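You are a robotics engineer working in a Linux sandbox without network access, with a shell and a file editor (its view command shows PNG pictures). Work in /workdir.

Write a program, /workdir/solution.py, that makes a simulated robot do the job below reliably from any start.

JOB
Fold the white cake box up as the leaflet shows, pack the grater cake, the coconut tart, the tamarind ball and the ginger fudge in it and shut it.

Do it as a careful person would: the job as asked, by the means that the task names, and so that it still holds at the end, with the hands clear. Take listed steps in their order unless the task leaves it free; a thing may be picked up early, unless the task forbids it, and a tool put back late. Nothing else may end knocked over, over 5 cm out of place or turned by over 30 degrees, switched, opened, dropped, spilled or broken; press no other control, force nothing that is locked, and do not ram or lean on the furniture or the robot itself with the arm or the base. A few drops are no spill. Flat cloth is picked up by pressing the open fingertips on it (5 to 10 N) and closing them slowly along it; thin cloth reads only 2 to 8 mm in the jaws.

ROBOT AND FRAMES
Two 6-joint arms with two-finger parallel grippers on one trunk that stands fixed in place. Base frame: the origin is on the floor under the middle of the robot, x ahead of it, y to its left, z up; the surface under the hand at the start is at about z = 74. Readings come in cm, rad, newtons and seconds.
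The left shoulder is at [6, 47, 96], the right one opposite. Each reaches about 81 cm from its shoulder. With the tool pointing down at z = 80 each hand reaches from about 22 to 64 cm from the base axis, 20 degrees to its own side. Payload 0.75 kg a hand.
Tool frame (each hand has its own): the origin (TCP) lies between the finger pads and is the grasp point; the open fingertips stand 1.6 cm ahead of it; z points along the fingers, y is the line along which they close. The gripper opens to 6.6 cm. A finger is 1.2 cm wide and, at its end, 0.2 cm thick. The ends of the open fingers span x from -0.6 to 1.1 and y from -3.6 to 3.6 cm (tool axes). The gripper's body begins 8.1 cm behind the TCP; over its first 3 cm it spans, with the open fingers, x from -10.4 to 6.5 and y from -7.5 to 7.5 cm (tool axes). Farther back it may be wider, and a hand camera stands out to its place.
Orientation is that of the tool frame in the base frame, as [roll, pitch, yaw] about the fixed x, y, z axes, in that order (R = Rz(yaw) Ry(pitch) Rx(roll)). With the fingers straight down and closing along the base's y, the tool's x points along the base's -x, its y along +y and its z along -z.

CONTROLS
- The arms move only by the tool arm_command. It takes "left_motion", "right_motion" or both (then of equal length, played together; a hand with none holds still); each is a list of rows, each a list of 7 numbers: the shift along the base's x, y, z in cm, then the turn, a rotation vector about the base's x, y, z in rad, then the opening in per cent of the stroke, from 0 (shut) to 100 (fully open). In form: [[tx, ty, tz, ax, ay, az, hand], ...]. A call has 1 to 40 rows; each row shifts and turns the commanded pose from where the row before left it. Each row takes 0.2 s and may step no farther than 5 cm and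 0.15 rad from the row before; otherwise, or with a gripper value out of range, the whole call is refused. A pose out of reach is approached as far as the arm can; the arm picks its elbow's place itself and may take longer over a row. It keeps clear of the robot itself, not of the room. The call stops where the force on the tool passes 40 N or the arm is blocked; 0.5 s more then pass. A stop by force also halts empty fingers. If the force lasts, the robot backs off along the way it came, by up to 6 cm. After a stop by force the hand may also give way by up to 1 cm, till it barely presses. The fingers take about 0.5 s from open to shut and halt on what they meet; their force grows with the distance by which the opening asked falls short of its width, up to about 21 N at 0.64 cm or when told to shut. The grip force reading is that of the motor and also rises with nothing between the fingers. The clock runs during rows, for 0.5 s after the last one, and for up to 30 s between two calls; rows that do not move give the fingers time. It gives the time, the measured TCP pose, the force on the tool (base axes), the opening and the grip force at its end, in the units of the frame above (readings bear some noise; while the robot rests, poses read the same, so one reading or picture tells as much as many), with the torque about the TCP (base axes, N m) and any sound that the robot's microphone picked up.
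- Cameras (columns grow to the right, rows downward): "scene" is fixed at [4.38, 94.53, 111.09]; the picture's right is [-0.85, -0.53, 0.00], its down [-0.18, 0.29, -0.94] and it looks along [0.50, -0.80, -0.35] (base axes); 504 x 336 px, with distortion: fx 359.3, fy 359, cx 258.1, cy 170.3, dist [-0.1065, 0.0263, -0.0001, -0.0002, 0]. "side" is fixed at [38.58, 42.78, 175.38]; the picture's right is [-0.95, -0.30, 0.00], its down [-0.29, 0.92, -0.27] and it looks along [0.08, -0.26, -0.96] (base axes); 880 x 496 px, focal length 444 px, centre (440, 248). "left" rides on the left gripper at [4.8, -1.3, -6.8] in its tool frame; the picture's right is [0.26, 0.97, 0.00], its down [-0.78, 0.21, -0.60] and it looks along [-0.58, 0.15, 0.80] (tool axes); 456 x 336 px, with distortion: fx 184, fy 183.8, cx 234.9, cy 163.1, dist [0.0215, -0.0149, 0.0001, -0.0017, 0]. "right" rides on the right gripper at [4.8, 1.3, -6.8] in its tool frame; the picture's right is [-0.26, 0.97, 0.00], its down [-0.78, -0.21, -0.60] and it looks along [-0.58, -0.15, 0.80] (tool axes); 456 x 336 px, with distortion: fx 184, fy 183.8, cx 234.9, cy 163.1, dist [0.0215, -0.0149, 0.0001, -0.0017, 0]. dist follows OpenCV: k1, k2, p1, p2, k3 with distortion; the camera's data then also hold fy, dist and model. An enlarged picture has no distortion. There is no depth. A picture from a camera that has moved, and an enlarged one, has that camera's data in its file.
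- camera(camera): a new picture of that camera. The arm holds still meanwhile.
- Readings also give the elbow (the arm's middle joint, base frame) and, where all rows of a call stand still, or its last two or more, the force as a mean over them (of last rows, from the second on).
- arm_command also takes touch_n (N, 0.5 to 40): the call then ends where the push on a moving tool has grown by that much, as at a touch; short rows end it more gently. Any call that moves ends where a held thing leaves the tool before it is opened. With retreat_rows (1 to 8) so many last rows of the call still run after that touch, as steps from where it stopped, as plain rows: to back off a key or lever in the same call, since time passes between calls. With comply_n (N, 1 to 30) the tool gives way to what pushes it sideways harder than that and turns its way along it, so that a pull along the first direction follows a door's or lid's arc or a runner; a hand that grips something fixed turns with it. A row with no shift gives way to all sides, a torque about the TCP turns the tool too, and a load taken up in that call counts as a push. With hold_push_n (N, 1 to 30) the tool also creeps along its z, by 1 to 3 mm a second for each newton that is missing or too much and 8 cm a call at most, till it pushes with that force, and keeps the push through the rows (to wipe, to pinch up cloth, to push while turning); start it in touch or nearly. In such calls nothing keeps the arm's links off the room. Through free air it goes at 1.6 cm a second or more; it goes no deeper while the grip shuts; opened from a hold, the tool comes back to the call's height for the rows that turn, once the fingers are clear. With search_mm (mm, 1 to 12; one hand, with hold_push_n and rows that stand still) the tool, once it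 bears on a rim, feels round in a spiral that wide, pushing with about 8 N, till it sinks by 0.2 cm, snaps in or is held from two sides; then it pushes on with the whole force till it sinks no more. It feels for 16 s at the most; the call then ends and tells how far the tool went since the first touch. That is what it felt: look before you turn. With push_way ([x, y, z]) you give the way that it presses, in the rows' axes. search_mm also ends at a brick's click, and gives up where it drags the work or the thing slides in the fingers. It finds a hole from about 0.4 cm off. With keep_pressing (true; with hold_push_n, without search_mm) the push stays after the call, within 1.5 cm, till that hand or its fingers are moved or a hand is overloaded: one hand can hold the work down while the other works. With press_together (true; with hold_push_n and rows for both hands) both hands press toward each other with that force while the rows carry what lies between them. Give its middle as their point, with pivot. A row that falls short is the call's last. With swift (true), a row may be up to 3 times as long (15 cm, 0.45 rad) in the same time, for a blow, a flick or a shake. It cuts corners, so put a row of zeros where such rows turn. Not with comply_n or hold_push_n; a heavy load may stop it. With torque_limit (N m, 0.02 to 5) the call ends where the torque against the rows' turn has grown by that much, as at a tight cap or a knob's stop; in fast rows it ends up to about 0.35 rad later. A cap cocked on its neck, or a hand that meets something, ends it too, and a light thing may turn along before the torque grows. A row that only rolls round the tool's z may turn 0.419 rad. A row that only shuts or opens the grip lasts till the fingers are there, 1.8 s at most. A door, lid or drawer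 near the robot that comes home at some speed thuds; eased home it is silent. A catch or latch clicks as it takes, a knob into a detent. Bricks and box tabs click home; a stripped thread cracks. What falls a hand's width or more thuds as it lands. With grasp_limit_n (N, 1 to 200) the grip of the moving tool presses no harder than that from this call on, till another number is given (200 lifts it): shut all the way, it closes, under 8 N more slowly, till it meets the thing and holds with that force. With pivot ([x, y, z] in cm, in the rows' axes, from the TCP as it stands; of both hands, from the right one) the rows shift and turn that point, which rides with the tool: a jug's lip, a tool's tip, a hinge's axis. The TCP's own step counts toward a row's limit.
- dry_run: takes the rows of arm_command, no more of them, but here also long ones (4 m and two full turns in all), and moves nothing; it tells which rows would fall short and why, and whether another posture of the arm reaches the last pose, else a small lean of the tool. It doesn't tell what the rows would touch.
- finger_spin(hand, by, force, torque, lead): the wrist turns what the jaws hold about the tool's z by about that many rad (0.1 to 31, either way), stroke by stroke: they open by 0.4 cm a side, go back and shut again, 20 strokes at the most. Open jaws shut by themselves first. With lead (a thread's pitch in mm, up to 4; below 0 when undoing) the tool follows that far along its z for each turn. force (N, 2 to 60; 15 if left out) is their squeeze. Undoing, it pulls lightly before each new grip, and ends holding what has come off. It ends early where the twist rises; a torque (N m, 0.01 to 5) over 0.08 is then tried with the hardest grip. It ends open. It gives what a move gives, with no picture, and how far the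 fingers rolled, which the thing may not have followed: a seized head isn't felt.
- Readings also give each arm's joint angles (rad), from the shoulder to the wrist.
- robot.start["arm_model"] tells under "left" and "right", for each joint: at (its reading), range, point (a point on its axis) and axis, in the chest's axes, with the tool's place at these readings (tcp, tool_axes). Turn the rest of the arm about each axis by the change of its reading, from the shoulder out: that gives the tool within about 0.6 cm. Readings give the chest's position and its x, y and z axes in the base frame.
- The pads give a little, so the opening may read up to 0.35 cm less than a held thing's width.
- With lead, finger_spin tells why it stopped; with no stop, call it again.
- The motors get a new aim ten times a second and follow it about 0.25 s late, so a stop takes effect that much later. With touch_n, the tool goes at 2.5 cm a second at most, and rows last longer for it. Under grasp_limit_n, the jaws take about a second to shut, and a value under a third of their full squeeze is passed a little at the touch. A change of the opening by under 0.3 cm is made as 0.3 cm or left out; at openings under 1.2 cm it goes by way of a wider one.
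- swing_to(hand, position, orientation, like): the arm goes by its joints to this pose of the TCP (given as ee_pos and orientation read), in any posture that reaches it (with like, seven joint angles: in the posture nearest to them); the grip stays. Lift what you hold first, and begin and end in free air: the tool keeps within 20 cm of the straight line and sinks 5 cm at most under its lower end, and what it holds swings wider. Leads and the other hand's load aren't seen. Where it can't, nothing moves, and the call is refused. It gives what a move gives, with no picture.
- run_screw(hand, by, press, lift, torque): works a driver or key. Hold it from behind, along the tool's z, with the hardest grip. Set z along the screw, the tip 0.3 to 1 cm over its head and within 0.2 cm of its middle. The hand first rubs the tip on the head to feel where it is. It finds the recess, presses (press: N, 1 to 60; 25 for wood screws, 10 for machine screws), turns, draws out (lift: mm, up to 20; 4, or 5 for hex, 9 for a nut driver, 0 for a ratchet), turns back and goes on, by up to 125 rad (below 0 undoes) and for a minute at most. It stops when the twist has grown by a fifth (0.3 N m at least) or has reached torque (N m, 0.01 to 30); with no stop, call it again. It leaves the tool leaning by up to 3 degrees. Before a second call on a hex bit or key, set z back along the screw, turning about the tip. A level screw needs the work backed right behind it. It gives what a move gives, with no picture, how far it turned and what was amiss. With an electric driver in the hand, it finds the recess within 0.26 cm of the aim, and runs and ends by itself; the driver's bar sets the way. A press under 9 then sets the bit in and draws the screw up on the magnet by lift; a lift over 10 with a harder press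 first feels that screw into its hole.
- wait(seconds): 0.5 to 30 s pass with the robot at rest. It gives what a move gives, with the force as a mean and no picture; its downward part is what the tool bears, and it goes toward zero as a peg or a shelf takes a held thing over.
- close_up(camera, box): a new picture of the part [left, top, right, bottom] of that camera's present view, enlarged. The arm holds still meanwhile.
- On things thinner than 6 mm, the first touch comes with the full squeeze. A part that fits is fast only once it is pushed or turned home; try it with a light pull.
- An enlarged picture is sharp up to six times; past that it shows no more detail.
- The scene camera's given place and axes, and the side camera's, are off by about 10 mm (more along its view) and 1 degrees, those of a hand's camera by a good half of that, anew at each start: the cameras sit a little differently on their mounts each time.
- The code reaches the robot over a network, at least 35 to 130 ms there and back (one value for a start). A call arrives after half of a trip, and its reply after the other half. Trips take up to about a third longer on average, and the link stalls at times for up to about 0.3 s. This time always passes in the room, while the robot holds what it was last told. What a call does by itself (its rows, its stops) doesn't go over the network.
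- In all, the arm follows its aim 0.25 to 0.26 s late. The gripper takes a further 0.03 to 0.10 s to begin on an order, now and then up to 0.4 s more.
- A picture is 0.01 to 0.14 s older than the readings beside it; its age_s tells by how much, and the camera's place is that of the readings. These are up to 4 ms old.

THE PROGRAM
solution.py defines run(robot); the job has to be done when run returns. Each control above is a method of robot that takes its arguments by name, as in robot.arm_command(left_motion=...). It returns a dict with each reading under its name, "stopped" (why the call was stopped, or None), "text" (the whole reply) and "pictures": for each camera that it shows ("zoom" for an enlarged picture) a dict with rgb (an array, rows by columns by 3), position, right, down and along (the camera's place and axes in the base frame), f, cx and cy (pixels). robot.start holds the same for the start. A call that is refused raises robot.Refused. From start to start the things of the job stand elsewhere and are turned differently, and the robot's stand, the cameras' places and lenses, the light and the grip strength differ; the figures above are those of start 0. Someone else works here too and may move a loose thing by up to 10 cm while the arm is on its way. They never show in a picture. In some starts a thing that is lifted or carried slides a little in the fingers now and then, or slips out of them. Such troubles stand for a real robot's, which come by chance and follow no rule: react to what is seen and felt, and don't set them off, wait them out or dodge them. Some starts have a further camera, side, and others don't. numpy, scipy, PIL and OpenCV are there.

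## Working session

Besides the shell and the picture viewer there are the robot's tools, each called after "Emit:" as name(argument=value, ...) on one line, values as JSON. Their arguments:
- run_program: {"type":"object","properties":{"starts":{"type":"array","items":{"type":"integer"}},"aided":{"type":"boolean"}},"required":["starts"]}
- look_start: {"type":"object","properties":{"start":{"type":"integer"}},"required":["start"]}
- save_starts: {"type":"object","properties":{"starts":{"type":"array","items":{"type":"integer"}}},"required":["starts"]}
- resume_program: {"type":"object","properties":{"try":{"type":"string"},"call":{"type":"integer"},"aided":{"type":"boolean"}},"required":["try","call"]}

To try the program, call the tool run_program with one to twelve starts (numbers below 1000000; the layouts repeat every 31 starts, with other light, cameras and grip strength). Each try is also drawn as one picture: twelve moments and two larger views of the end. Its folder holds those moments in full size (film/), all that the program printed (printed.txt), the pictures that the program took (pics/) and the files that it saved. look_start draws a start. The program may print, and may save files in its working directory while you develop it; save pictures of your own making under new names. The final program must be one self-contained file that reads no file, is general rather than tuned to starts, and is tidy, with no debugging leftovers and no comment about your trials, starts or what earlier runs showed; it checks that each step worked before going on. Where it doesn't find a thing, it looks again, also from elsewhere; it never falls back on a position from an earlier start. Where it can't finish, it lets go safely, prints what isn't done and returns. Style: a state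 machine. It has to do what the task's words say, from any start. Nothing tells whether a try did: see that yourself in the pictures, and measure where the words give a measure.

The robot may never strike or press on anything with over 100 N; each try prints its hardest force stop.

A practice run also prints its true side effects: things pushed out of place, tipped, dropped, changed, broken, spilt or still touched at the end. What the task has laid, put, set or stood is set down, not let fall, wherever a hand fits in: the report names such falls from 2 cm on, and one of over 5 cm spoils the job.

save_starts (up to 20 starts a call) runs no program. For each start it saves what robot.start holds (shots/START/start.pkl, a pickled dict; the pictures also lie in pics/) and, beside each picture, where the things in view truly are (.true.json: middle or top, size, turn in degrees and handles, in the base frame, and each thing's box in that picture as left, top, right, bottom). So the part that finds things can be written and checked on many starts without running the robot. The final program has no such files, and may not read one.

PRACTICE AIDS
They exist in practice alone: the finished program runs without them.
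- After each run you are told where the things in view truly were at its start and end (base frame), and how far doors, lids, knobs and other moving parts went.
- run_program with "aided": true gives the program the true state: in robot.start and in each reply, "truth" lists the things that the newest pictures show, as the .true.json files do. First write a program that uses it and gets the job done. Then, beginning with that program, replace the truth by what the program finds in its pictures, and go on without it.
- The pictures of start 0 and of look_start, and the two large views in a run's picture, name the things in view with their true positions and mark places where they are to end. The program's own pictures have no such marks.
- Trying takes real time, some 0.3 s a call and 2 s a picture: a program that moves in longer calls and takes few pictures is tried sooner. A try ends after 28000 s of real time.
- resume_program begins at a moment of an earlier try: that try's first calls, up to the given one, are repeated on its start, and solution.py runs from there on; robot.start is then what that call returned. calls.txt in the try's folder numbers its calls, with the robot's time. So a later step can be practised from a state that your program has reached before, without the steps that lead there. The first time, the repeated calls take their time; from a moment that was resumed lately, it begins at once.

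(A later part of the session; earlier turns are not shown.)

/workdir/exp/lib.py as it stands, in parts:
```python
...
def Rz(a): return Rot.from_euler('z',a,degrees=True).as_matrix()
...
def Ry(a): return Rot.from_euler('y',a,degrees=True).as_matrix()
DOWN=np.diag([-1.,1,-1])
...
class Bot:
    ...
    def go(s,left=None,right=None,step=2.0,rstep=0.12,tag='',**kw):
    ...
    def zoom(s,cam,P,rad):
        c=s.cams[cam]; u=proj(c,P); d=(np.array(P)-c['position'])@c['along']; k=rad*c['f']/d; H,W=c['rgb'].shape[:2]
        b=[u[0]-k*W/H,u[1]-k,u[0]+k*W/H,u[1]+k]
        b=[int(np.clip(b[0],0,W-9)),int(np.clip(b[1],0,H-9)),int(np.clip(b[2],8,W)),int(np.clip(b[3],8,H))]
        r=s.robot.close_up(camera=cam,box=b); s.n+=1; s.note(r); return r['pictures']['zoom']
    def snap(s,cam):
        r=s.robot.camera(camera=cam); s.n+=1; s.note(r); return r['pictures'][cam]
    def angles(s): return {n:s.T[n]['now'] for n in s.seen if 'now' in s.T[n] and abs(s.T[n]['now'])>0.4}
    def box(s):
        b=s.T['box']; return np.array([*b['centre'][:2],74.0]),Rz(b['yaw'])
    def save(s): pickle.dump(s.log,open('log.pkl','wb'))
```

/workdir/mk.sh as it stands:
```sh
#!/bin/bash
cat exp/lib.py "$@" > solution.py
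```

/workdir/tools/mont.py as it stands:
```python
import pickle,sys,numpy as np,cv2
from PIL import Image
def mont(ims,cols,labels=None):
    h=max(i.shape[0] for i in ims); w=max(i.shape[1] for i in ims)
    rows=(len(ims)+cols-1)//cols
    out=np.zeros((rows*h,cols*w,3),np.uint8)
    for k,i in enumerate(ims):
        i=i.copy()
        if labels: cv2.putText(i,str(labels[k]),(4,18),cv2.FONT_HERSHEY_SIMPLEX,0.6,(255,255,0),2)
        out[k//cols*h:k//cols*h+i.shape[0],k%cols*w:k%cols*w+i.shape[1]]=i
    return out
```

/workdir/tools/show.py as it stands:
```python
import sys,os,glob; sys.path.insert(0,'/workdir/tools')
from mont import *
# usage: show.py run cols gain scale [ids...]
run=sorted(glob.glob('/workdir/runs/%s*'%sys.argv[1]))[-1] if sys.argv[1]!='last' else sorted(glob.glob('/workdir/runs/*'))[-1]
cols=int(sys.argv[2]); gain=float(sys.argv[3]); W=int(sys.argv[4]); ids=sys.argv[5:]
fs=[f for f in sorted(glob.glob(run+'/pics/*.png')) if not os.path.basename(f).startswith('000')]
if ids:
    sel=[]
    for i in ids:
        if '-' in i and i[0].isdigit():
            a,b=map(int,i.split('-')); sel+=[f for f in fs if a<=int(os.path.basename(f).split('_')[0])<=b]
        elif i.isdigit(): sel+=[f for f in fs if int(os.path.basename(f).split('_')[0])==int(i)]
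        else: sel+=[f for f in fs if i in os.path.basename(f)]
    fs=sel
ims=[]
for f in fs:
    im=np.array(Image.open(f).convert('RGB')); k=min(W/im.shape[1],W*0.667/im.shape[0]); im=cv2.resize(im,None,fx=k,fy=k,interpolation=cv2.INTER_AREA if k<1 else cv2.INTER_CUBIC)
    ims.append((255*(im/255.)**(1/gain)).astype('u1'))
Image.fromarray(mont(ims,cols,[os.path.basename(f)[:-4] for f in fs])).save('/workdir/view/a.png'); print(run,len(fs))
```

View /workdir/view/a.png

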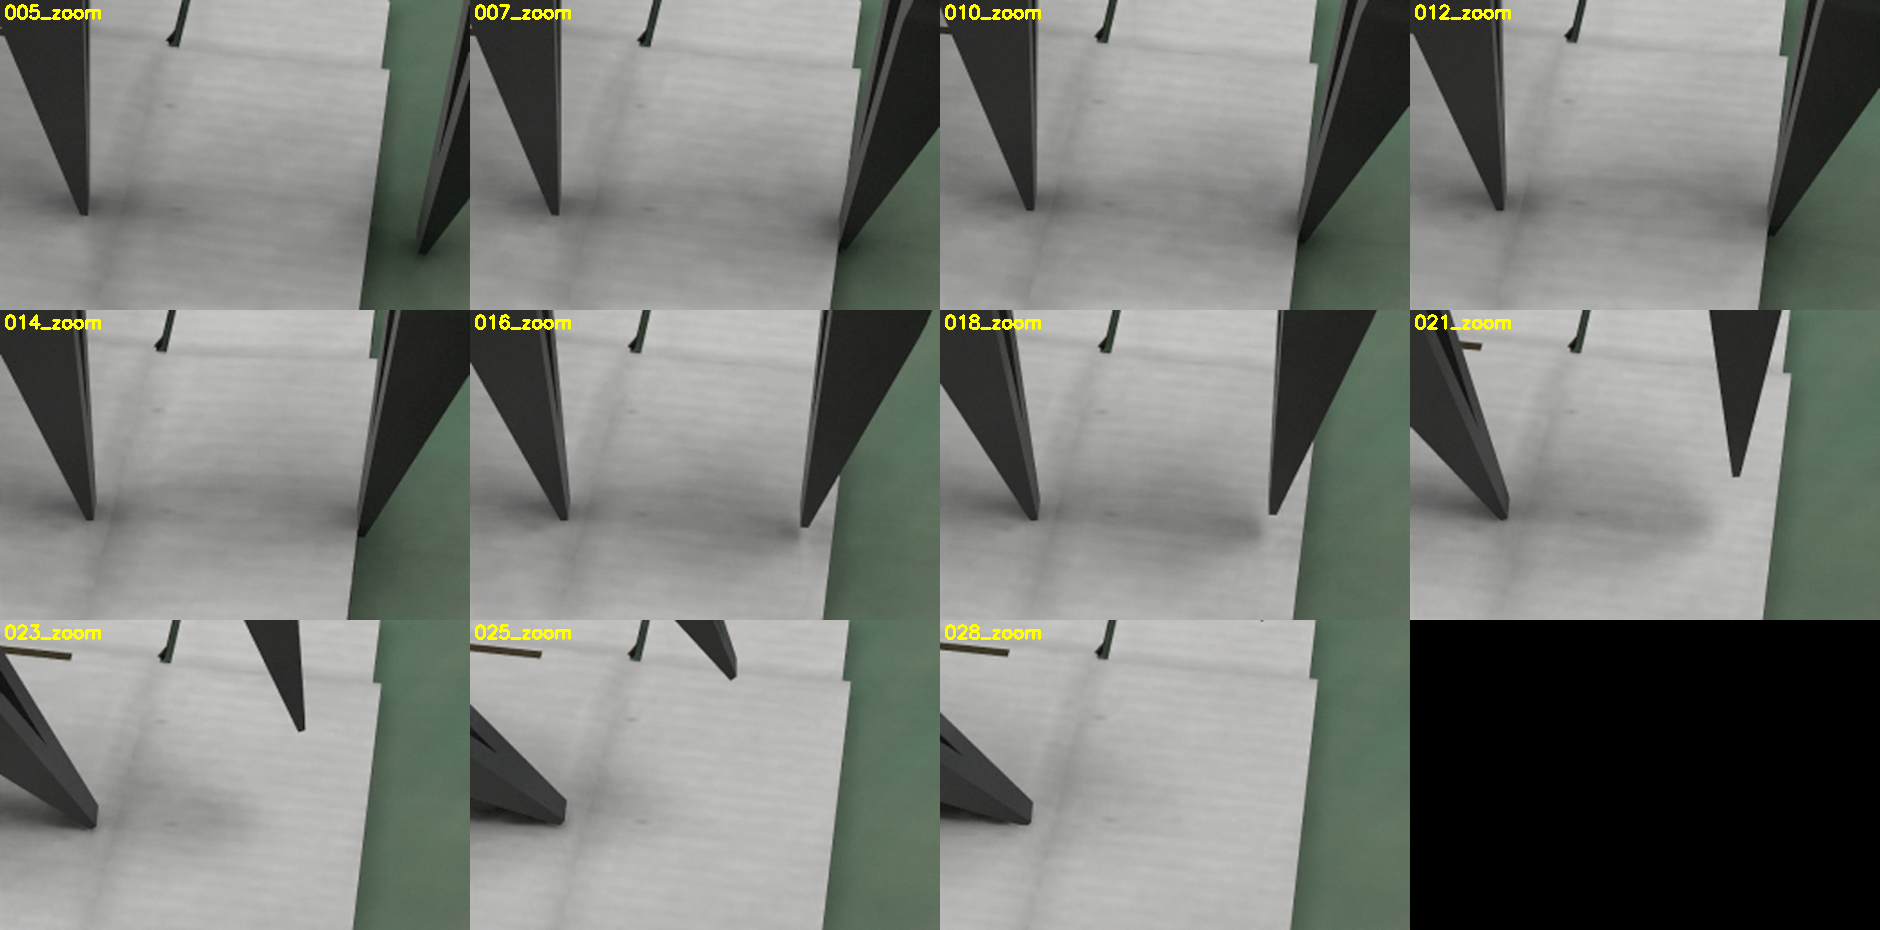

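```bash
cd /workdir; cat > exp/e3.py <<'E'
def run(robot):
    b=Bot(robot); o,B=b.box(); yaw=b.T['box']['yaw']
    W=lambda x,y,z:o+B@[x,y,z]
    def pose(x,z,tilt,w,y=0,g=None):
        R=B@Ry(tilt)@Rz(-90)@DOWN
        return (W(x,y,z)-R@[0,w/2,1.6],R,w/6.6*100 if g is None else g)
    def rep():
        p,R=b.pose('left'); w=b.r['left_width']; o2,B2=b.box()
        print('   in',B.T@(p+R@[0,w/2,1.6]-o),'out',B.T@(p+R@[0,-w/2,1.6]-o),'tq',b.r['left_wrist_torque'],b.angles())
    def look():
        b.zoom('scene',W(-11,0,1),4); a=b.angles(); print('   ',a,b.T['box']['centre'],b.T['box']['yaw'],b.T['box']['tilt'])
    for t0,F in((-6,5),(-8,4),(-6,8)):
        b.go(left=[pose(-7.4,12,t0,6.2)],step=3,grasp_limit_n=F); look(); o,B=b.box()
        b.go(left=[pose(-7.4,1.5,t0,6.2)]); rep()
        b.go(left=[pose(-7.4,-0.7,t0,6.2)],step=.5); rep(); look()
        b.go(left=[pose(-7.4,-0.7,t0,5.9,g=0)+(1,)]); rep()
        for t in (-4,-2,0,2,5,10,20,30):
            b.go(left=[pose(-7.4,-0.7,t,5.6,g=0)+(3,)],step=.5,rstep=.05); rep()
            if t in(0,5,30): look()
            if b.r['left_width']<3: break
        b.go(left=[pose(-7.4,-0.7,t,6.2)+(1,)]); rep(); look()
        if b.angles(): break
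        b.go(left=[pose(-7.4,3,t,6.2)+(1,)])
    b.save()
E
./mk.sh exp/e3.py
```

```text
(no output)
```

Emit:
run_program(starts=[0], aided=true)

```text
start 0: the program ran to its end; ended at 45 s after 47 calls; force stops 0; side effects: none; picture: runs/009_start0/film.png
truly, at the start (base frame, cm): white cake box middle [41.0, 19.8, 74.1], turned 17.0 degrees; grater cake middle [45.0, -8.2, 75.5], turned -69.0 degrees; white cake box inside top [41.0, 19.9, 74.3], turned 17.0 degrees; coconut tart middle [47.3, -15.9, 75.4], turned -73.0 degrees; tamarind ball middle [53.0, -5.7, 75.7], turned -73.0 degrees; ginger fudge middle [55.4, -13.4, 75.4], turned 7.0 degrees; white cake box left side middle [30.9, 16.7, 74.1], turned to 0.0 degrees (shut 90.0, open 0.0); white cake box left front ear middle [34.1, 5.9, 74.1], turned to -0.0 degrees (shut 90.0, open 0.0); white cake box front wall middle [44.2, 9.1, 74.1], turned to -0.0 degrees (shut 90.0, open 0.0); white cake box wall top middle [45.0, 6.4, 74.1], turned to -0.0 degrees (shut 90.0, open 0.0); white cake box left back ear middle [27.7, 27.3, 74.1], turned to 0.0 degrees (shut 90.0, open 0.0); cooling tray middle [50.2, -10.8, 74.6], turned -73.0 degrees; white cake box inner wall middle [45.8, 3.8, 74.1], turned to 0.0 degrees (shut 90.0, open 0.0); white cake box back wall middle [37.9, 30.4, 74.1], turned to -0.0 degrees (shut 90.0, open 0.0); white cake box right side middle [51.2, 22.8, 74.1], turned to 0.0 degrees (shut 90.0, open 0.0); white cake box right front ear middle [54.4, 12.0, 74.1], turned to -0.0 degrees (shut 90.0, open 0.0)
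truly, at the end (base frame, cm): white cake box middle [42.6, 19.7, 74.1], turned 16.0 degrees; grater cake middle [45.0, -8.2, 75.5], turned -69.0 degrees; white cake box inside top [42.6, 19.9, 74.3], turned 16.0 degrees; coconut tart middle [47.3, -15.9, 75.4], turned -73.0 degrees; tamarind ball middle [53.0, -5.7, 75.7], turned -73.0 degrees; ginger fudge middle [55.4, -13.4, 75.4], turned 7.0 degrees; white cake box left side middle [32.4, 16.8, 74.2], turned to 0.1 degrees (shut 90.0, open 0.0); white cake box left back ear middle [29.4, 27.5, 74.2], turned to 0.2 degrees (shut 90.0, open 0.0); white cake box left front ear middle [35.5, 6.0, 74.2], turned to 0.2 degrees (shut 90.0, open 0.0); white cake box back wall middle [39.5, 30.4, 74.2], turned to 0.0 degrees (shut 90.0, open 0.0); white cake box front wall middle [45.7, 9.0, 74.2], turned to 0.1 degrees (shut 90.0, open 0.0); white cake box wall top middle [46.4, 6.4, 74.2], turned to 0.0 degrees (shut 90.0, open 0.0); white cake box inner wall middle [47.2, 3.7, 74.2], turned to -0.0 degrees (shut 90.0, open 0.0); white cake box left lid wing middle [27.3, 38.3, 74.2], turned to 0.1 degrees (shut 90.0, open 0.0); white cake box right side middle [52.8, 22.7, 74.1], turned to -0.0 degrees (shut 90.0, open 0.0); white cake box lid middle [36.6, 40.6, 74.2], turned to -0.0 degrees (shut 90.0, open 0.0)
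truly, parts that move: white cake box left side turns from 90 (shut) to 0 (open) degrees: 0 at the start, 0 to 11.7 on the way, 0.1 at the end; white cake box left front ear turns from 90 (shut) to 0 (open) degrees: -0 at the start, -0 to 0.2 on the way, 0.2 at the end; white cake box front wall turns from 90 (shut) to 0 (open) degrees: -0 at the start, -0 to 0.2 on the way, 0.1 at the end; white cake box wall top turns from 90 (shut) to 0 (open) degrees: -0 at the start, -0 to -0 on the way, 0 at the end; white cake box left back ear turns from 90 (shut) to 0 (open) degrees: 0 at the start, 0 to 0.2 on the way, 0.2 at the end; white cake box inner wall turns from 90 (shut) to 0 (open) degrees: 0 at the start, 0 to 0 on the way, -0 at the end; white cake box back wall turns from 90 (shut) to 0 (open) degrees: -0 at the start, -0 to 0.1 on the way, 0 at the end; white cake box right side turns from 90 (shut) to 0 (open) degrees: 0 at the start, 0 to 0 on the way, -0 at the end
0 
31  left t 30.0 p [30.79 17.34 86.17] err [-0.27  0.58 -1.1 ] rerr [ 1.02  2.68 -0.08] F [-0.6, 2.0, -7.0] w 6.26 0.0 
    {} [41.9, 19.8, 74.2] 16.0 0
33  left t 31.9 p [31.61 16.73 77.57] err [-0.05 -0.13  0.8 ] rerr [-0.64  1.2  -0.18] F [1.4, -3.2, 3.2] w 6.26 0.0 
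   in [-7.49 -0.13  2.23] out [-13.73  -0.11   1.72] tq [0.23, 0.23, 0.07] {}
34  left t 33.4 p [31.61 16.75 75.79] err [-0.05 -0.11  1.22] rerr [-0.72  1.05 -0.24] F [-1.3, 0.7, 18.0] w 6.26 0.7 
   in [-7.48 -0.12  0.46] out [-13.72  -0.1   -0.07] tq [0.36, 0.91, -0.03] {}
    {} [41.9, 19.8, 74.2] 16.0 0
36  left t 34.3 p [31.33 16.65 75.77] err [-0.48 -0.26  1.19] rerr [-0.9   1.3  -0.58] F [-7.0, 0.9, 22.9] w 5.58 5.7 
   in [-8.12 -0.16  0.39] out [-13.68  -0.1   -0.04] tq [0.29, 0.98, -0.09] {}
37  left t 35.4 p [31.52 16.7  75.83] err [-0.47 -0.26  1.13] rerr [-0.96  0.87 -0.53] F [-12.2, 6.5, 14.9] w 5.1 7.9 
   in [-8.2  -0.16  0.36] out [-13.3   -0.12   0.1 ] tq [0.04, -0.49, 0.01] {'left side': 2.0}
38  left t 36.6 p [31.58 16.73 75.89] err [-0.46 -0.24  1.09] rerr [-0.85  0.49 -0.41] F [-10.2, 6.2, 14.0] w 5.1 8.2 
   in [-8.18 -0.14  0.35] out [-13.28  -0.11   0.23] tq [0.02, -0.46, -0.05] {'left side': 3.9}
39  left t 37.7 p [31.66 16.78 75.97] err [-0.44 -0.21  1.07] rerr [-0.78  0.65 -0.29] F [-10.2, 7.9, 13.3] w 5.1 7.5 
   in [-8.15 -0.11  0.33] out [-13.25  -0.08   0.41] tq [0.08, -0.51, -0.05] {'left side': 6.1}
    {'left side': 6.1} [41.8, 19.7, 74.1] 16.0 0
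41  left t 39.0 p [31.77 16.84 76.02] err [-0.38 -0.16  1.02] rerr [-0.77  0.6  -0.24] F [-10.9, 7.1, 15.6] w 5.1 7.6 
   in [-8.08 -0.08  0.3 ] out [-13.18  -0.06   0.55] tq [0.15, -0.6, 0.07] {'left side': 8.3}
42  left t 40.1 p [31.85 16.95 76.14] err [-0.39 -0.08  1.  ] rerr [-0.88  0.78 -0.12] F [-10.4, 6.2, 11.9] w 5.07 7.3 
   in [-8.09  0.01  0.28] out [-13.13   0.02   0.81] tq [0.13, -0.58, 0.11] {'left side': 11.7}
    {'left side': 11.7} [41.8, 19.7, 74.1] 16.0 0
44  left t 42.6 p [32.33 17.27 75.9 ] err [-0.07  0.19  0.54] rerr [-0.58  0.97  0.05] F [-3.1, 3.8, 3.1] w 1.56 0.2 
   in [-9.44  0.2   0.18] out [-10.97   0.2    0.48] tq [0.02, -0.06, -0.01] {}
45  left t 43.9 p [31.8  16.65 76.38] err [-0.32 -0.35  0.97] rerr [-1.02  1.26  0.39] F [-6.0, 0.7, 14.9] w 5.95 0.2 
   in [-7.98 -0.25  0.22] out [-13.81  -0.28   1.4 ] tq [0.06, -0.43, 0.14] {}
    {} [42.6, 19.5, 74.1] 16.0 0
47  left t 44.9 p [31.49 17.51 78.17] err [-0.63  0.51 -0.94] rerr [ 0.83  2.51 -0.09] F [1.2, -1.3, -6.1] w 6.15 0.2
```

```bash
cd /workdir; python3 tools/show.py last 4 1.3 470; cat $(ls -d runs/* | tail -1)/printed.txt | cut -c1-170 | head -60
```

```text
/workdir/runs/009_start0 14
1  left t 2.8 p [30.74 16.84 87.03] err [-0.08  0.15 -0.24] rerr [0.42 1.94 0.62] F [6.9, -8.2, -0.8] w 6.29 0.1 
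    {} [41.0, 19.8, 74.1] 17.0 0
3  left t 4.6 p [30.83 16.66 77.58] err [ 0.01 -0.03  0.81] rerr [-0.81  0.9  -0.15] F [2.7, -2.4, 3.7] w 6.29 0.0 
   in [-7.37 -0.05  2.25] out [-13.64  -0.04   1.72] tq [0.24, 0.16, 0.05] {}
4  left t 6.2 p [30.83 16.72 75.8 ] err [0.01 0.03 1.23] rerr [-0.69  0.88 -0.2 ] F [-1.2, 2.3, 19.0] w 6.32 1.1 
   in [-7.34  0.01  0.48] out [-13.64   0.03  -0.07] tq [0.36, 0.95, -0.06] {}
    {} [41.0, 19.8, 74.1] 17.0 0
6  left t 7.0 p [30.59 16.6  75.78] err [-0.37 -0.13  1.2 ] rerr [-0.76  1.15 -0.72] F [-7.6, 3.7, 18.3] w 5.78 3.2 
   in [-7.88 -0.06  0.42] out [-13.64   0.    -0.05] tq [0.09, 0.66, -0.24] {}
7  left t 8.2 p [30.83 16.71 75.82] err [-0.32 -0.08  1.12] rerr [-1.04  0.66 -0.61] F [-10.7, 8.2, 14.5] w 5.07 5.1 
   in [-8.01 -0.03  0.36] out [-13.07   0.02   0.09] tq [0.11, -0.52, 0.0] {'left side': 1.2}
8  left t 9.3 p [30.9  16.75 75.89] err [-0.29 -0.05  1.09] rerr [-0.86  0.48 -0.49] F [-9.1, 9.0, 16.0] w 5.07 5.8 
   in [-7.98 -0.    0.35] out [-13.05   0.04   0.23] tq [0.13, -0.57, -0.03] {'left side': 3.1}
9  left t 10.5 p [30.96 16.81 75.97] err [-0.29 -0.01  1.07] rerr [-0.85  0.44 -0.38] F [-8.8, 7.9, 16.9] w 5.03 5.2 
   in [-7.98  0.04  0.34] out [-13.01   0.07   0.4 ] tq [0.17, -0.62, -0.05] {'left side': 5.3}
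    {'left side': 5.3} [41.1, 19.7, 74.1] 17.0 0
11  left t 11.7 p [31.02 16.85 76.03] err [-0.28  0.02  1.03] rerr [-0.76  0.53 -0.32] F [-10.3, 9.0, 14.1] w 5.03 4.9 
   in [-7.97  0.07  0.31] out [-12.99   0.1    0.55] tq [0.07, -0.55, -0.03] {'left side': 7.4}
12  left t 13.9 p [31.47 17.05 75.99] err [0.08 0.19 0.85] rerr [-0.86  0.66 -0.15] F [-4.0, 6.0, 5.9] w 2.82 0.1 
   in [-8.68  0.13  0.25] out [-11.48   0.14   0.54] tq [-0.06, -0.13, 0.0] {}
    {} [40.5, 19.4, 74.1] 16.0 0
14  left t 14.8 p [30.91 16.6  76.2 ] err [-0.19 -0.17  1.04] rerr [-0.85  1.02  0.08] F [-6.9, 3.0, 15.5] w 6.09 0.0 
   in [-7.73 -0.12  0.28] out [-13.79  -0.13   0.94] tq [0.15, -0.39, 0.13] {}
    {} [41.4, 19.5, 74.1] 16.0 0
16  left t 15.8 p [30.46 17.28 77.98] err [-0.64  0.51 -0.88] rerr [ 0.98  2.29 -0.35] F [-0.7, 0.0, -6.0] w 6.26 0.1 
17  left t 17.0 p [30.68 16.98 86.47] err [-0.09  0.31 -0.68] rerr [0.41 1.99 0.1 ] F [3.4, -4.4, -4.2] w 6.26 0.1 
    {} [41.3, 19.7, 74.2] 16.0 0
19  left t 18.8 p [31.02 16.57 77.47] err [-0.   -0.18  0.82] rerr [-0.54  1.28 -0.41] F [0.6, -3.0, 4.6] w 6.26 0.1 
   in [-7.45 -0.2   2.24] out [-13.67  -0.16   1.52] tq [0.22, 0.18, 0.06] {}
20  left t 20.4 p [31.   16.61 75.91] err [-0.02 -0.14  1.46] rerr [-0.63  1.19 -0.41] F [-1.4, 1.9, 23.9] w 6.26 0.4 
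   in [-7.46 -0.16  0.68] out [-13.68  -0.12  -0.04] tq [0.42, 1.12, -0.04] {}
    {} [41.3, 19.7, 74.2] 16.0 0
22  left t 21.2 p [30.81 16.53 75.91] err [-0.35 -0.26  1.44] rerr [-0.82  1.02 -0.58] F [-6.1, -0.1, 28.2] w 5.81 2.7 
   in [-7.88 -0.2   0.66] out [-13.65  -0.15  -0.02] tq [0.44, 1.41, -0.05] {}
23  left t 22.5 p [31.1  16.68 75.81] err [-0.29 -0.18  1.11] rerr [-0.99  0.57 -0.52] F [-7.7, 4.2, 13.9] w 4.83 4.5 
   in [-8.14 -0.13  0.35] out [-12.96  -0.09   0.08] tq [0.29, -0.08, 0.04] {}
24  left t 23.6 p [31.13 16.75 75.88] err [-0.31 -0.12  1.08] rerr [-0.85  0.49 -0.52] F [-9.4, 6.8, 13.1] w 4.79 4.7 
   in [-8.16 -0.07  0.33] out [-12.95  -0.03   0.23] tq [-0.04, -0.44, -0.02] {'left side': 2.2}
25  left t 25.3 p [31.66 16.99 75.93] err [0.16 0.1  1.03] rerr [-1.11  0.55 -0.18] F [-2.7, 4.3, 9.5] w 3.47 0.1 
   in [-8.3   0.02  0.31] out [-11.77   0.03   0.36] tq [0.23, 0.12, -0.01] {'left side': 1.0}
    {'left side': 1.0} [41.3, 19.7, 74.1] 16.0 0
27  left t 26.6 p [31.76 17.07 75.91] err [0.21 0.17 0.91] rerr [-0.84  0.46 -0.24] F [-3.6, 6.1, 6.3] w 1.77 0.8 
   in [-9.09  0.08  0.27] out [-10.85   0.09   0.35] tq [-0.01, -0.25, -0.03] {}
28  left t 27.9 p [31.11 16.53 76.08] err [-0.15 -0.29  1.07] rerr [-1.18  0.78 -0.13] F [-3.6, -0.7, 13.8] w 6.09 0.0 
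   in [-7.71 -0.27  0.32] out [-13.8   -0.26   0.65] tq [0.25, -0.31, 0.01] {}
    {} [41.9, 19.6, 74.1] 16.0 0
30  left t 28.9 p [30.74 17.3  77.86] err [-0.52  0.48 -0.85] rerr [ 0.73  2.27 -0.38] F [0.9, -2.1, -6.7] w 6.26 0.0 
31  left t 30.0 p [30.79 17.34 86.17] err [-0.27  0.58 -1.1 ] rerr [ 1.02  2.68 -0.08] F [-0.6, 2.0, -7.0] w 6.26 0.0 
    {} [41.9, 19.8, 74.2] 16.0 0
33  left t 31.9 p [31.61 16.73 77.57] err [-0.05 -0.13  0.8 ] rerr [-0.64  1.2  -0.18] F [1.4, -3.2, 3.2] w 6.26 0.0 
   in [-7.49 -0.13  2.23] out [-13.73  -0.11   1.72] tq [0.23, 0.23, 0.07] {}
34  left t 33.4 p [31.61 16.75 75.79] err [-0.05 -0.11  1.22] rerr [-0.72  1.05 -0.24] F [-1.3, 0.7, 18.0] w 6.26 0.7 
   in [-7.48 -0.12  0.46] out [-13.72  -0.1   -0.07] tq [0.36, 0.91, -0.03] {}
    {} [41.9, 19.8, 74.2] 16.0 0
36  left t 34.3 p [31.33 16.65 75.77] err [-0.48 -0.26  1.19] rerr [-0.9   1.3  -0.58] F [-7.0, 0.9, 22.9] w 5.58 5.7 
   in [-8.12 -0.16  0.39] out [-13.68  -0.1   -0.04] tq [0.29, 0.98, -0.09] {}
37  left t 35.4 p [31.52 16.7  75.83] err [-0.47 -0.26  1.13] rerr [-0.96  0.87 -0.53] F [-12.2, 6.5, 14.9] w 5.1 7.9 
   in [-8.2  -0.16  0.36] out [-13.3   -0.12   0.1 ] tq [0.04, -0.49, 0.01] {'left side': 2.0}
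38  left t 36.6 p [31.58 16.73 75.89] err [-0.46 -0.24  1.09] rerr [-0.85  0.49 -0.41] F [-10.2, 6.2, 14.0] w 5.1 8.2 
   in [-8.18 -0.14  0.35] out [-13.28  -0.11   0.23] tq [0.02, -0.46, -0.05] {'left side': 3.9}
```

View /workdir/view/a.png

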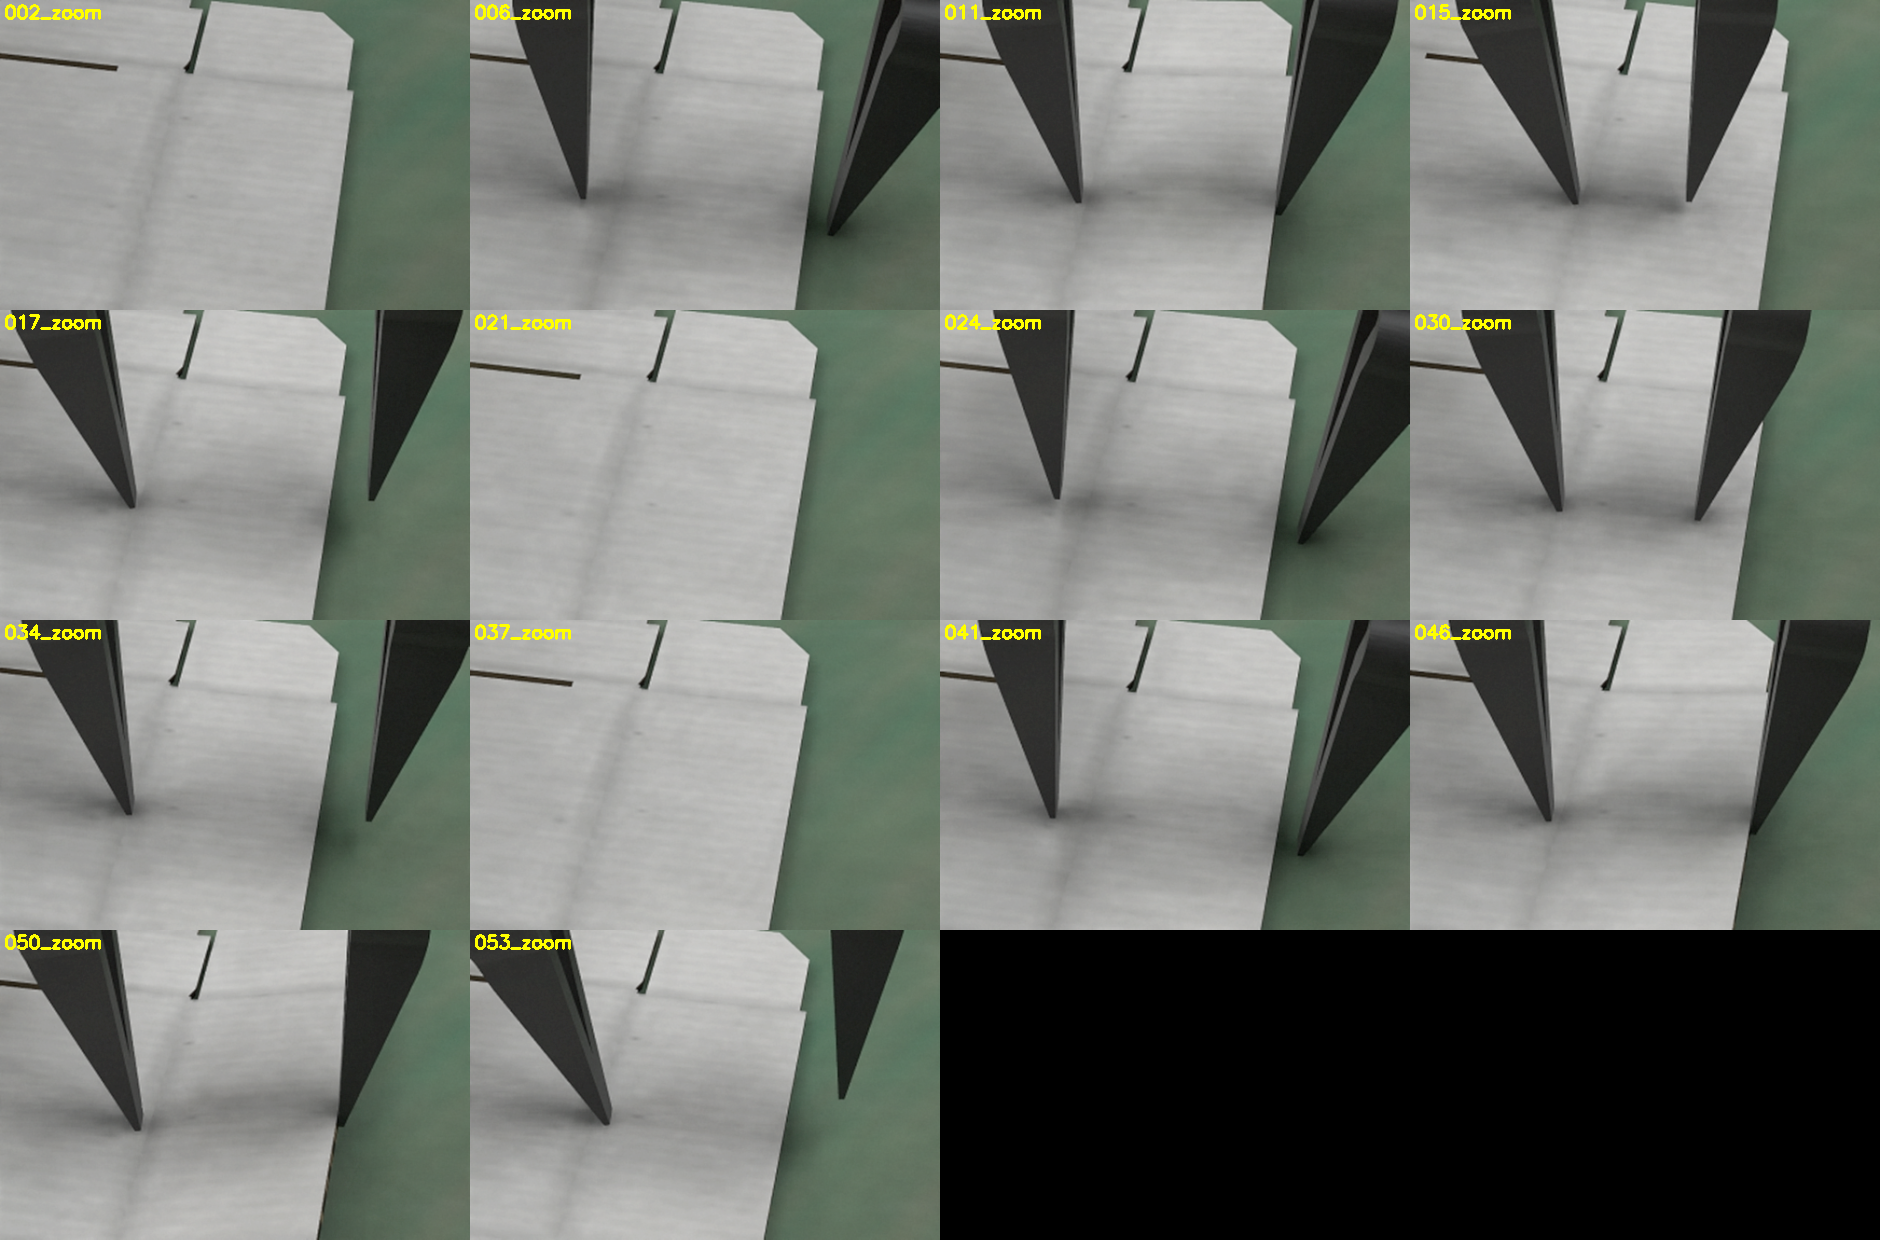

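```bash
cd /workdir; cat > exp/e3.py <<'E'
def run(robot):
    b=Bot(robot); o,B=b.box(); yaw=b.T['box']['yaw']
    W=lambda x,y,z:o+B@[x,y,z]
    def pose(x,z,tilt,w,y=0,g=None):
        R=B@Ry(tilt)@Rz(-90)@DOWN
        return (W(x,y,z)-R@[0,w/2,1.6],R,w/6.6*100 if g is None else g)
    def rep():
        p,R=b.pose('left'); w=b.r['left_width']; o2,B2=b.box()
        print('   in',B2.T@(p+R@[0,w/2,1.6]-o2),'out',B2.T@(p+R@[0,-w/2,1.6]-o2),'tq',b.r['left_wrist_torque'],b.angles())
    def look():
        b.zoom('scene',W(-11,0,1),4); a=b.angles(); print('   ',a,b.T['box']['centre'],b.T['box']['yaw'],b.T['box']['tilt'])
    for t0,F in((-6,8),(-6,12),(-6,5)):
        b.go(left=[pose(-6.9,6,t0,6.6)],step=3,grasp_limit_n=F); look(); o,B=b.box()
        b.go(left=[pose(-6.9,1.5,t0,6.6)]); rep()
        b.go(left=[pose(-6.9,-0.7,t0,6.6)],step=.5); rep()
        b.go(left=[pose(-6.9,-0.7,t0,6.2,g=0)+(1,),pose(-6.9,-0.7,-4,6.0,g=0)+(3,)]); rep(); look()
        for t in (10,20,30,45):
            b.go(left=[pose(-6.9,-0.7,t,5.8,g=0)+(1,)],step=1,rstep=.13); rep()
            if b.r['left_width']<3: break
            look()
        b.go(left=[pose(-6.9,-0.7,t,6.6)+(1,)]); rep(); look()
        if b.angles(): break
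        b.go(left=[pose(-6.9,3,t,6.6)+(1,)])
    b.save()
E
./mk.sh exp/e3.py
```

```text
(no output)
```

Emit:
run_program(starts=[0], aided=true)

```text
start 0: the program ran to its end; ended at 11 s after 11 calls; force stops 0; side effects: sweet box is still touched; picture: runs/010_start0/film.png
truly, at the start (base frame, cm): white cake box middle [41.0, 19.8, 74.1], turned 17.0 degrees; grater cake middle [45.0, -8.2, 75.5], turned -69.0 degrees; white cake box inside top [41.0, 19.9, 74.3], turned 17.0 degrees; coconut tart middle [47.3, -15.9, 75.4], turned -73.0 degrees; tamarind ball middle [53.0, -5.7, 75.7], turned -73.0 degrees; ginger fudge middle [55.4, -13.4, 75.4], turned 7.0 degrees; white cake box left side middle [30.9, 16.7, 74.1], turned to 0.0 degrees (shut 90.0, open 0.0); white cake box left front ear middle [34.1, 5.9, 74.1], turned to -0.0 degrees (shut 90.0, open 0.0); white cake box front wall middle [44.2, 9.1, 74.1], turned to -0.0 degrees (shut 90.0, open 0.0); white cake box wall top middle [45.0, 6.4, 74.1], turned to -0.0 degrees (shut 90.0, open 0.0); white cake box left back ear middle [27.7, 27.3, 74.1], turned to 0.0 degrees (shut 90.0, open 0.0); cooling tray middle [50.2, -10.8, 74.6], turned -73.0 degrees; white cake box inner wall middle [45.8, 3.8, 74.1], turned to 0.0 degrees (shut 90.0, open 0.0); white cake box back wall middle [37.9, 30.4, 74.1], turned to -0.0 degrees (shut 90.0, open 0.0); white cake box right side middle [51.2, 22.8, 74.1], turned to 0.0 degrees (shut 90.0, open 0.0); white cake box right front ear middle [54.4, 12.0, 74.1], turned to -0.0 degrees (shut 90.0, open 0.0)
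truly, at the end (base frame, cm): white cake box middle [41.2, 19.3, 74.1], turned 16.0 degrees; grater cake middle [45.0, -8.2, 75.5], turned -69.0 degrees; white cake box inside top [41.1, 19.4, 74.3], turned 16.0 degrees; coconut tart middle [47.3, -15.9, 75.4], turned -73.0 degrees; tamarind ball middle [53.0, -5.7, 75.7], turned -73.0 degrees; ginger fudge middle [55.4, -13.4, 75.4], turned 7.0 degrees; white cake box left side middle [31.0, 16.3, 74.2], turned to 0.3 degrees (shut 90.0, open 0.0); white cake box left back ear middle [27.9, 26.9, 74.2], turned to 0.5 degrees (shut 90.0, open 0.0); white cake box left front ear middle [34.1, 5.5, 74.2], turned to 0.0 degrees (shut 90.0, open 0.0); white cake box back wall middle [38.0, 30.0, 74.2], turned to 0.2 degrees (shut 90.0, open 0.0); white cake box front wall middle [44.3, 8.6, 74.2], turned to 0.2 degrees (shut 90.0, open 0.0); white cake box wall top middle [45.1, 5.9, 74.2], turned to -0.0 degrees (shut 90.0, open 0.0); white cake box inner wall middle [45.8, 3.3, 74.2], turned to -0.0 degrees (shut 90.0, open 0.0); white cake box right side middle [51.4, 22.3, 74.2], turned to 0.0 degrees (shut 90.0, open 0.0); white cake box left lid wing middle [25.8, 37.7, 74.2], turned to 0.0 degrees (shut 90.0, open 0.0); white cake box right back ear middle [48.2, 32.9, 74.2], turned to 0.3 degrees (shut 90.0, open 0.0)
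truly, parts that move: white cake box left side turns from 90 (shut) to 0 (open) degrees: 0 at the start, 0 to 0.8 on the way, 0.3 at the end; white cake box left front ear turns from 90 (shut) to 0 (open) degrees: -0 at the start, -0 to -0 on the way, 0 at the end; white cake box front wall turns from 90 (shut) to 0 (open) degrees: -0 at the start, -0 to 0.2 on the way, 0.2 at the end; white cake box wall top turns from 90 (shut) to 0 (open) degrees: -0 at the start, -0 to -0 on the way, -0 at the end; white cake box left back ear turns from 90 (shut) to 0 (open) degrees: 0 at the start, 0 to 0.5 on the way, 0.5 at the end; white cake box inner wall turns from 90 (shut) to 0 (open) degrees: 0 at the start, 0 to 0 on the way, -0 at the end; white cake box back wall turns from 90 (shut) to 0 (open) degrees: -0 at the start, -0 to 0.2 on the way, 0.2 at the end; white cake box right side turns from 90 (shut) to 0 (open) degrees: 0 at the start, 0 to 0 on the way, 0 at the end
1  left t 2.8 p [31.1  16.76 82.12] err [-0.   -0.01  0.87] rerr [-0.74  1.04  0.6 ] F [2.4, -2.2, 4.3] w 6.6 0.1 
    {} [41.0, 19.8, 74.1] 17.0 0
3  left t 4.0 p [31.05 16.72 77.61] err [-0.05 -0.05  0.86] rerr [-0.77  1.15  0.08] F [3.2, -2.1, 3.8] w 6.6 0.0 
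   in [-7.   -0.04  2.28] out [-13.57  -0.05   1.75] tq [0.25, 0.17, 0.05] {}
4  left t 5.5 p [31.04 16.76 75.8 ] err [-0.06 -0.01  1.25] rerr [-0.74  1.04 -0.09] F [0.1, 1.0, 19.6] w 6.6 0.2 
   in [-6.99 -0.01  0.48] out [-13.57  -0.    -0.07] tq [0.33, 1.03, -0.04] {}
5  left t 6.9 p [30.97 16.71 75.8 ] err [-0.46 -0.17  1.11] rerr [-1.08  0.4  -0.32] F [-11.0, 6.7, 19.1] w 5.47 6.6 
   in [-7.64  0.03  0.36] out [-13.1    0.06   0.05] tq [0.19, -0.67, 0.03] {'left side': 0.8}
    {'left side': 0.8} [41.0, 19.7, 74.1] 17.0 0
7  left t 8.4 p [31.86 17.23 76.16] err [-0.08  0.2   0.78] rerr [-0.8   0.84  0.08] F [-2.0, 2.8, 4.7] w 3.64 0.6 
   in [-7.64  0.27  0.24] out [-11.22   0.2    0.94] tq [0.24, 0.19, -0.04] {}
    {} [40.7, 19.5, 74.2] 16.0 0
9  left t 9.9 p [31.93 17.34 76.24] err [-0.39  0.19  0.44] rerr [-0.41  1.34 -0.09] F [-3.2, 2.7, 3.2] w 0.85 0.0 
   in [-8.77  0.42  0.6 ] out [-9.57  0.41  0.91] tq [0.15, 0.16, -0.06] {}
10  left t 11.1 p [31.58 16.77 76.82] err [-0.38 -0.27  0.89] rerr [-0.74  1.42  0.48] F [0.5, -3.5, 12.4] w 6.39 0.1 
   in [-7.56  0.27  0.16] out [-13.5    0.13   2.51] tq [0.27, -0.05, -0.03] {'left back ear': 0.5}
    {'left back ear': 0.5} [41.2, 19.3, 74.1] 16.0 0
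```

```bash
cd /workdir; python3 tools/show.py last 4 1.3 400; cat $(ls -d runs/* | tail -1)/printed.txt | cut -c1-170 | head -40
```

```text
/workdir/runs/010_start0 4
1  left t 2.8 p [31.1  16.76 82.12] err [-0.   -0.01  0.87] rerr [-0.74  1.04  0.6 ] F [2.4, -2.2, 4.3] w 6.6 0.1 
    {} [41.0, 19.8, 74.1] 17.0 0
3  left t 4.0 p [31.05 16.72 77.61] err [-0.05 -0.05  0.86] rerr [-0.77  1.15  0.08] F [3.2, -2.1, 3.8] w 6.6 0.0 
   in [-7.   -0.04  2.28] out [-13.57  -0.05   1.75] tq [0.25, 0.17, 0.05] {}
4  left t 5.5 p [31.04 16.76 75.8 ] err [-0.06 -0.01  1.25] rerr [-0.74  1.04 -0.09] F [0.1, 1.0, 19.6] w 6.6 0.2 
   in [-6.99 -0.01  0.48] out [-13.57  -0.    -0.07] tq [0.33, 1.03, -0.04] {}
5  left t 6.9 p [30.97 16.71 75.8 ] err [-0.46 -0.17  1.11] rerr [-1.08  0.4  -0.32] F [-11.0, 6.7, 19.1] w 5.47 6.6 
   in [-7.64  0.03  0.36] out [-13.1    0.06   0.05] tq [0.19, -0.67, 0.03] {'left side': 0.8}
    {'left side': 0.8} [41.0, 19.7, 74.1] 17.0 0
7  left t 8.4 p [31.86 17.23 76.16] err [-0.08  0.2   0.78] rerr [-0.8   0.84  0.08] F [-2.0, 2.8, 4.7] w 3.64 0.6 
   in [-7.64  0.27  0.24] out [-11.22   0.2    0.94] tq [0.24, 0.19, -0.04] {}
    {} [40.7, 19.5, 74.2] 16.0 0
9  left t 9.9 p [31.93 17.34 76.24] err [-0.39  0.19  0.44] rerr [-0.41  1.34 -0.09] F [-3.2, 2.7, 3.2] w 0.85 0.0 
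   in [-8.77  0.42  0.6 ] out [-9.57  0.41  0.91] tq [0.15, 0.16, -0.06] {}
10  left t 11.1 p [31.58 16.77 76.82] err [-0.38 -0.27  0.89] rerr [-0.74  1.42  0.48] F [0.5, -3.5, 12.4] w 6.39 0.1 
   in [-7.56  0.27  0.16] out [-13.5    0.13   2.51] tq [0.27, -0.05, -0.03] {'left back ear': 0.5}
    {'left back ear': 0.5} [41.2, 19.3, 74.1] 16.0 0
```

View /workdir/view/a.png

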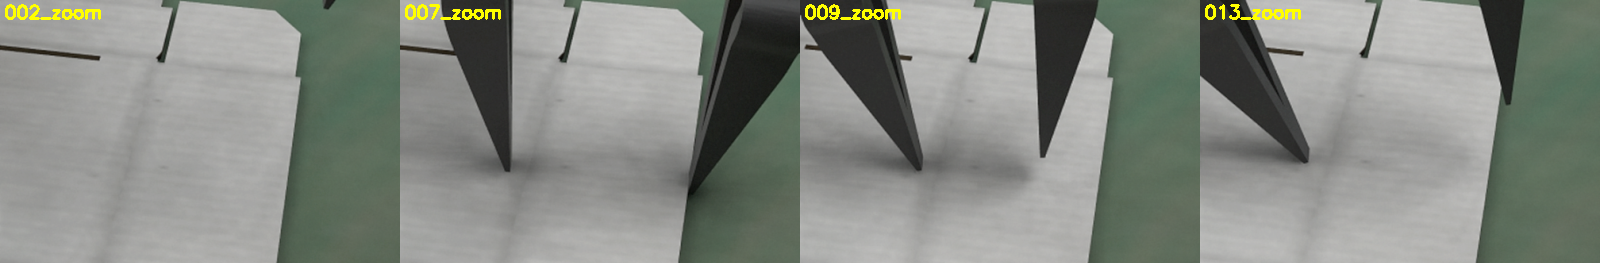

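```bash
cd /workdir; cat > exp/e4.py <<'E'
def tool(direction,tilt,roll=0):
    return Rz(direction)@Ry(-tilt)@Rz(roll)@DOWN
def run(robot):
    b=Bot(robot); o,B=b.box(); yaw=b.T['box']['yaw']
    W=lambda x,y,z:o+B@[x,y,z]
    # right hand holds the base
    RR=tool(62,35,180); atr=lambda x,y,z:W(x,y,z)-RR@[0,0,1.6]
    RR=tool(62,35,0)
    R=tool(yaw-90,58,90); tip=np.array([0,3.4,1.6]); 
    if (R@tip)[2]>(R@(tip*[1,-1,1]))[2]: tip=tip*[1,-1,1]
    at=lambda x,y,z:W(x,y,z)-R@tip
    b.go(left=[(at(0,36,15),R,100)],step=3)
    b.go(left=[(at(0,35,2),R,100)],right=[(atr(0,-3,10),RR,100),(atr(0,-3,2),RR,100)])
    b.go(right=[(atr(0,-3,-1.0),RR,100)],step=.5)
    def rep():
        o2,B2=b.box();print('   ',B2.T@(b.pose('left')[0]+b.pose('left')[1]@tip-o2),b.angles(),b.T['box']['centre'])
    b.go(left=[(at(0,35,-1.1),R,100)],step=.5); rep()
    for y in (34,33.5,33,32.5,32,31.5):
        b.go(left=[(at(0,y,-1.1),R,100)],step=.25); rep()
    b.zoom('side',W(0,15,2),25); rep()
    for z in (-0.5,0,0.5,1,1.5,2.5):
        b.go(left=[(at(0,y,z),R,100)],step=.25); rep()
    b.zoom('side',W(0,15,2),25); rep(); b.snap('scene'); b.snap('left')
    b.save()
E
./mk.sh exp/e4.py
```

```text
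(no output)
```

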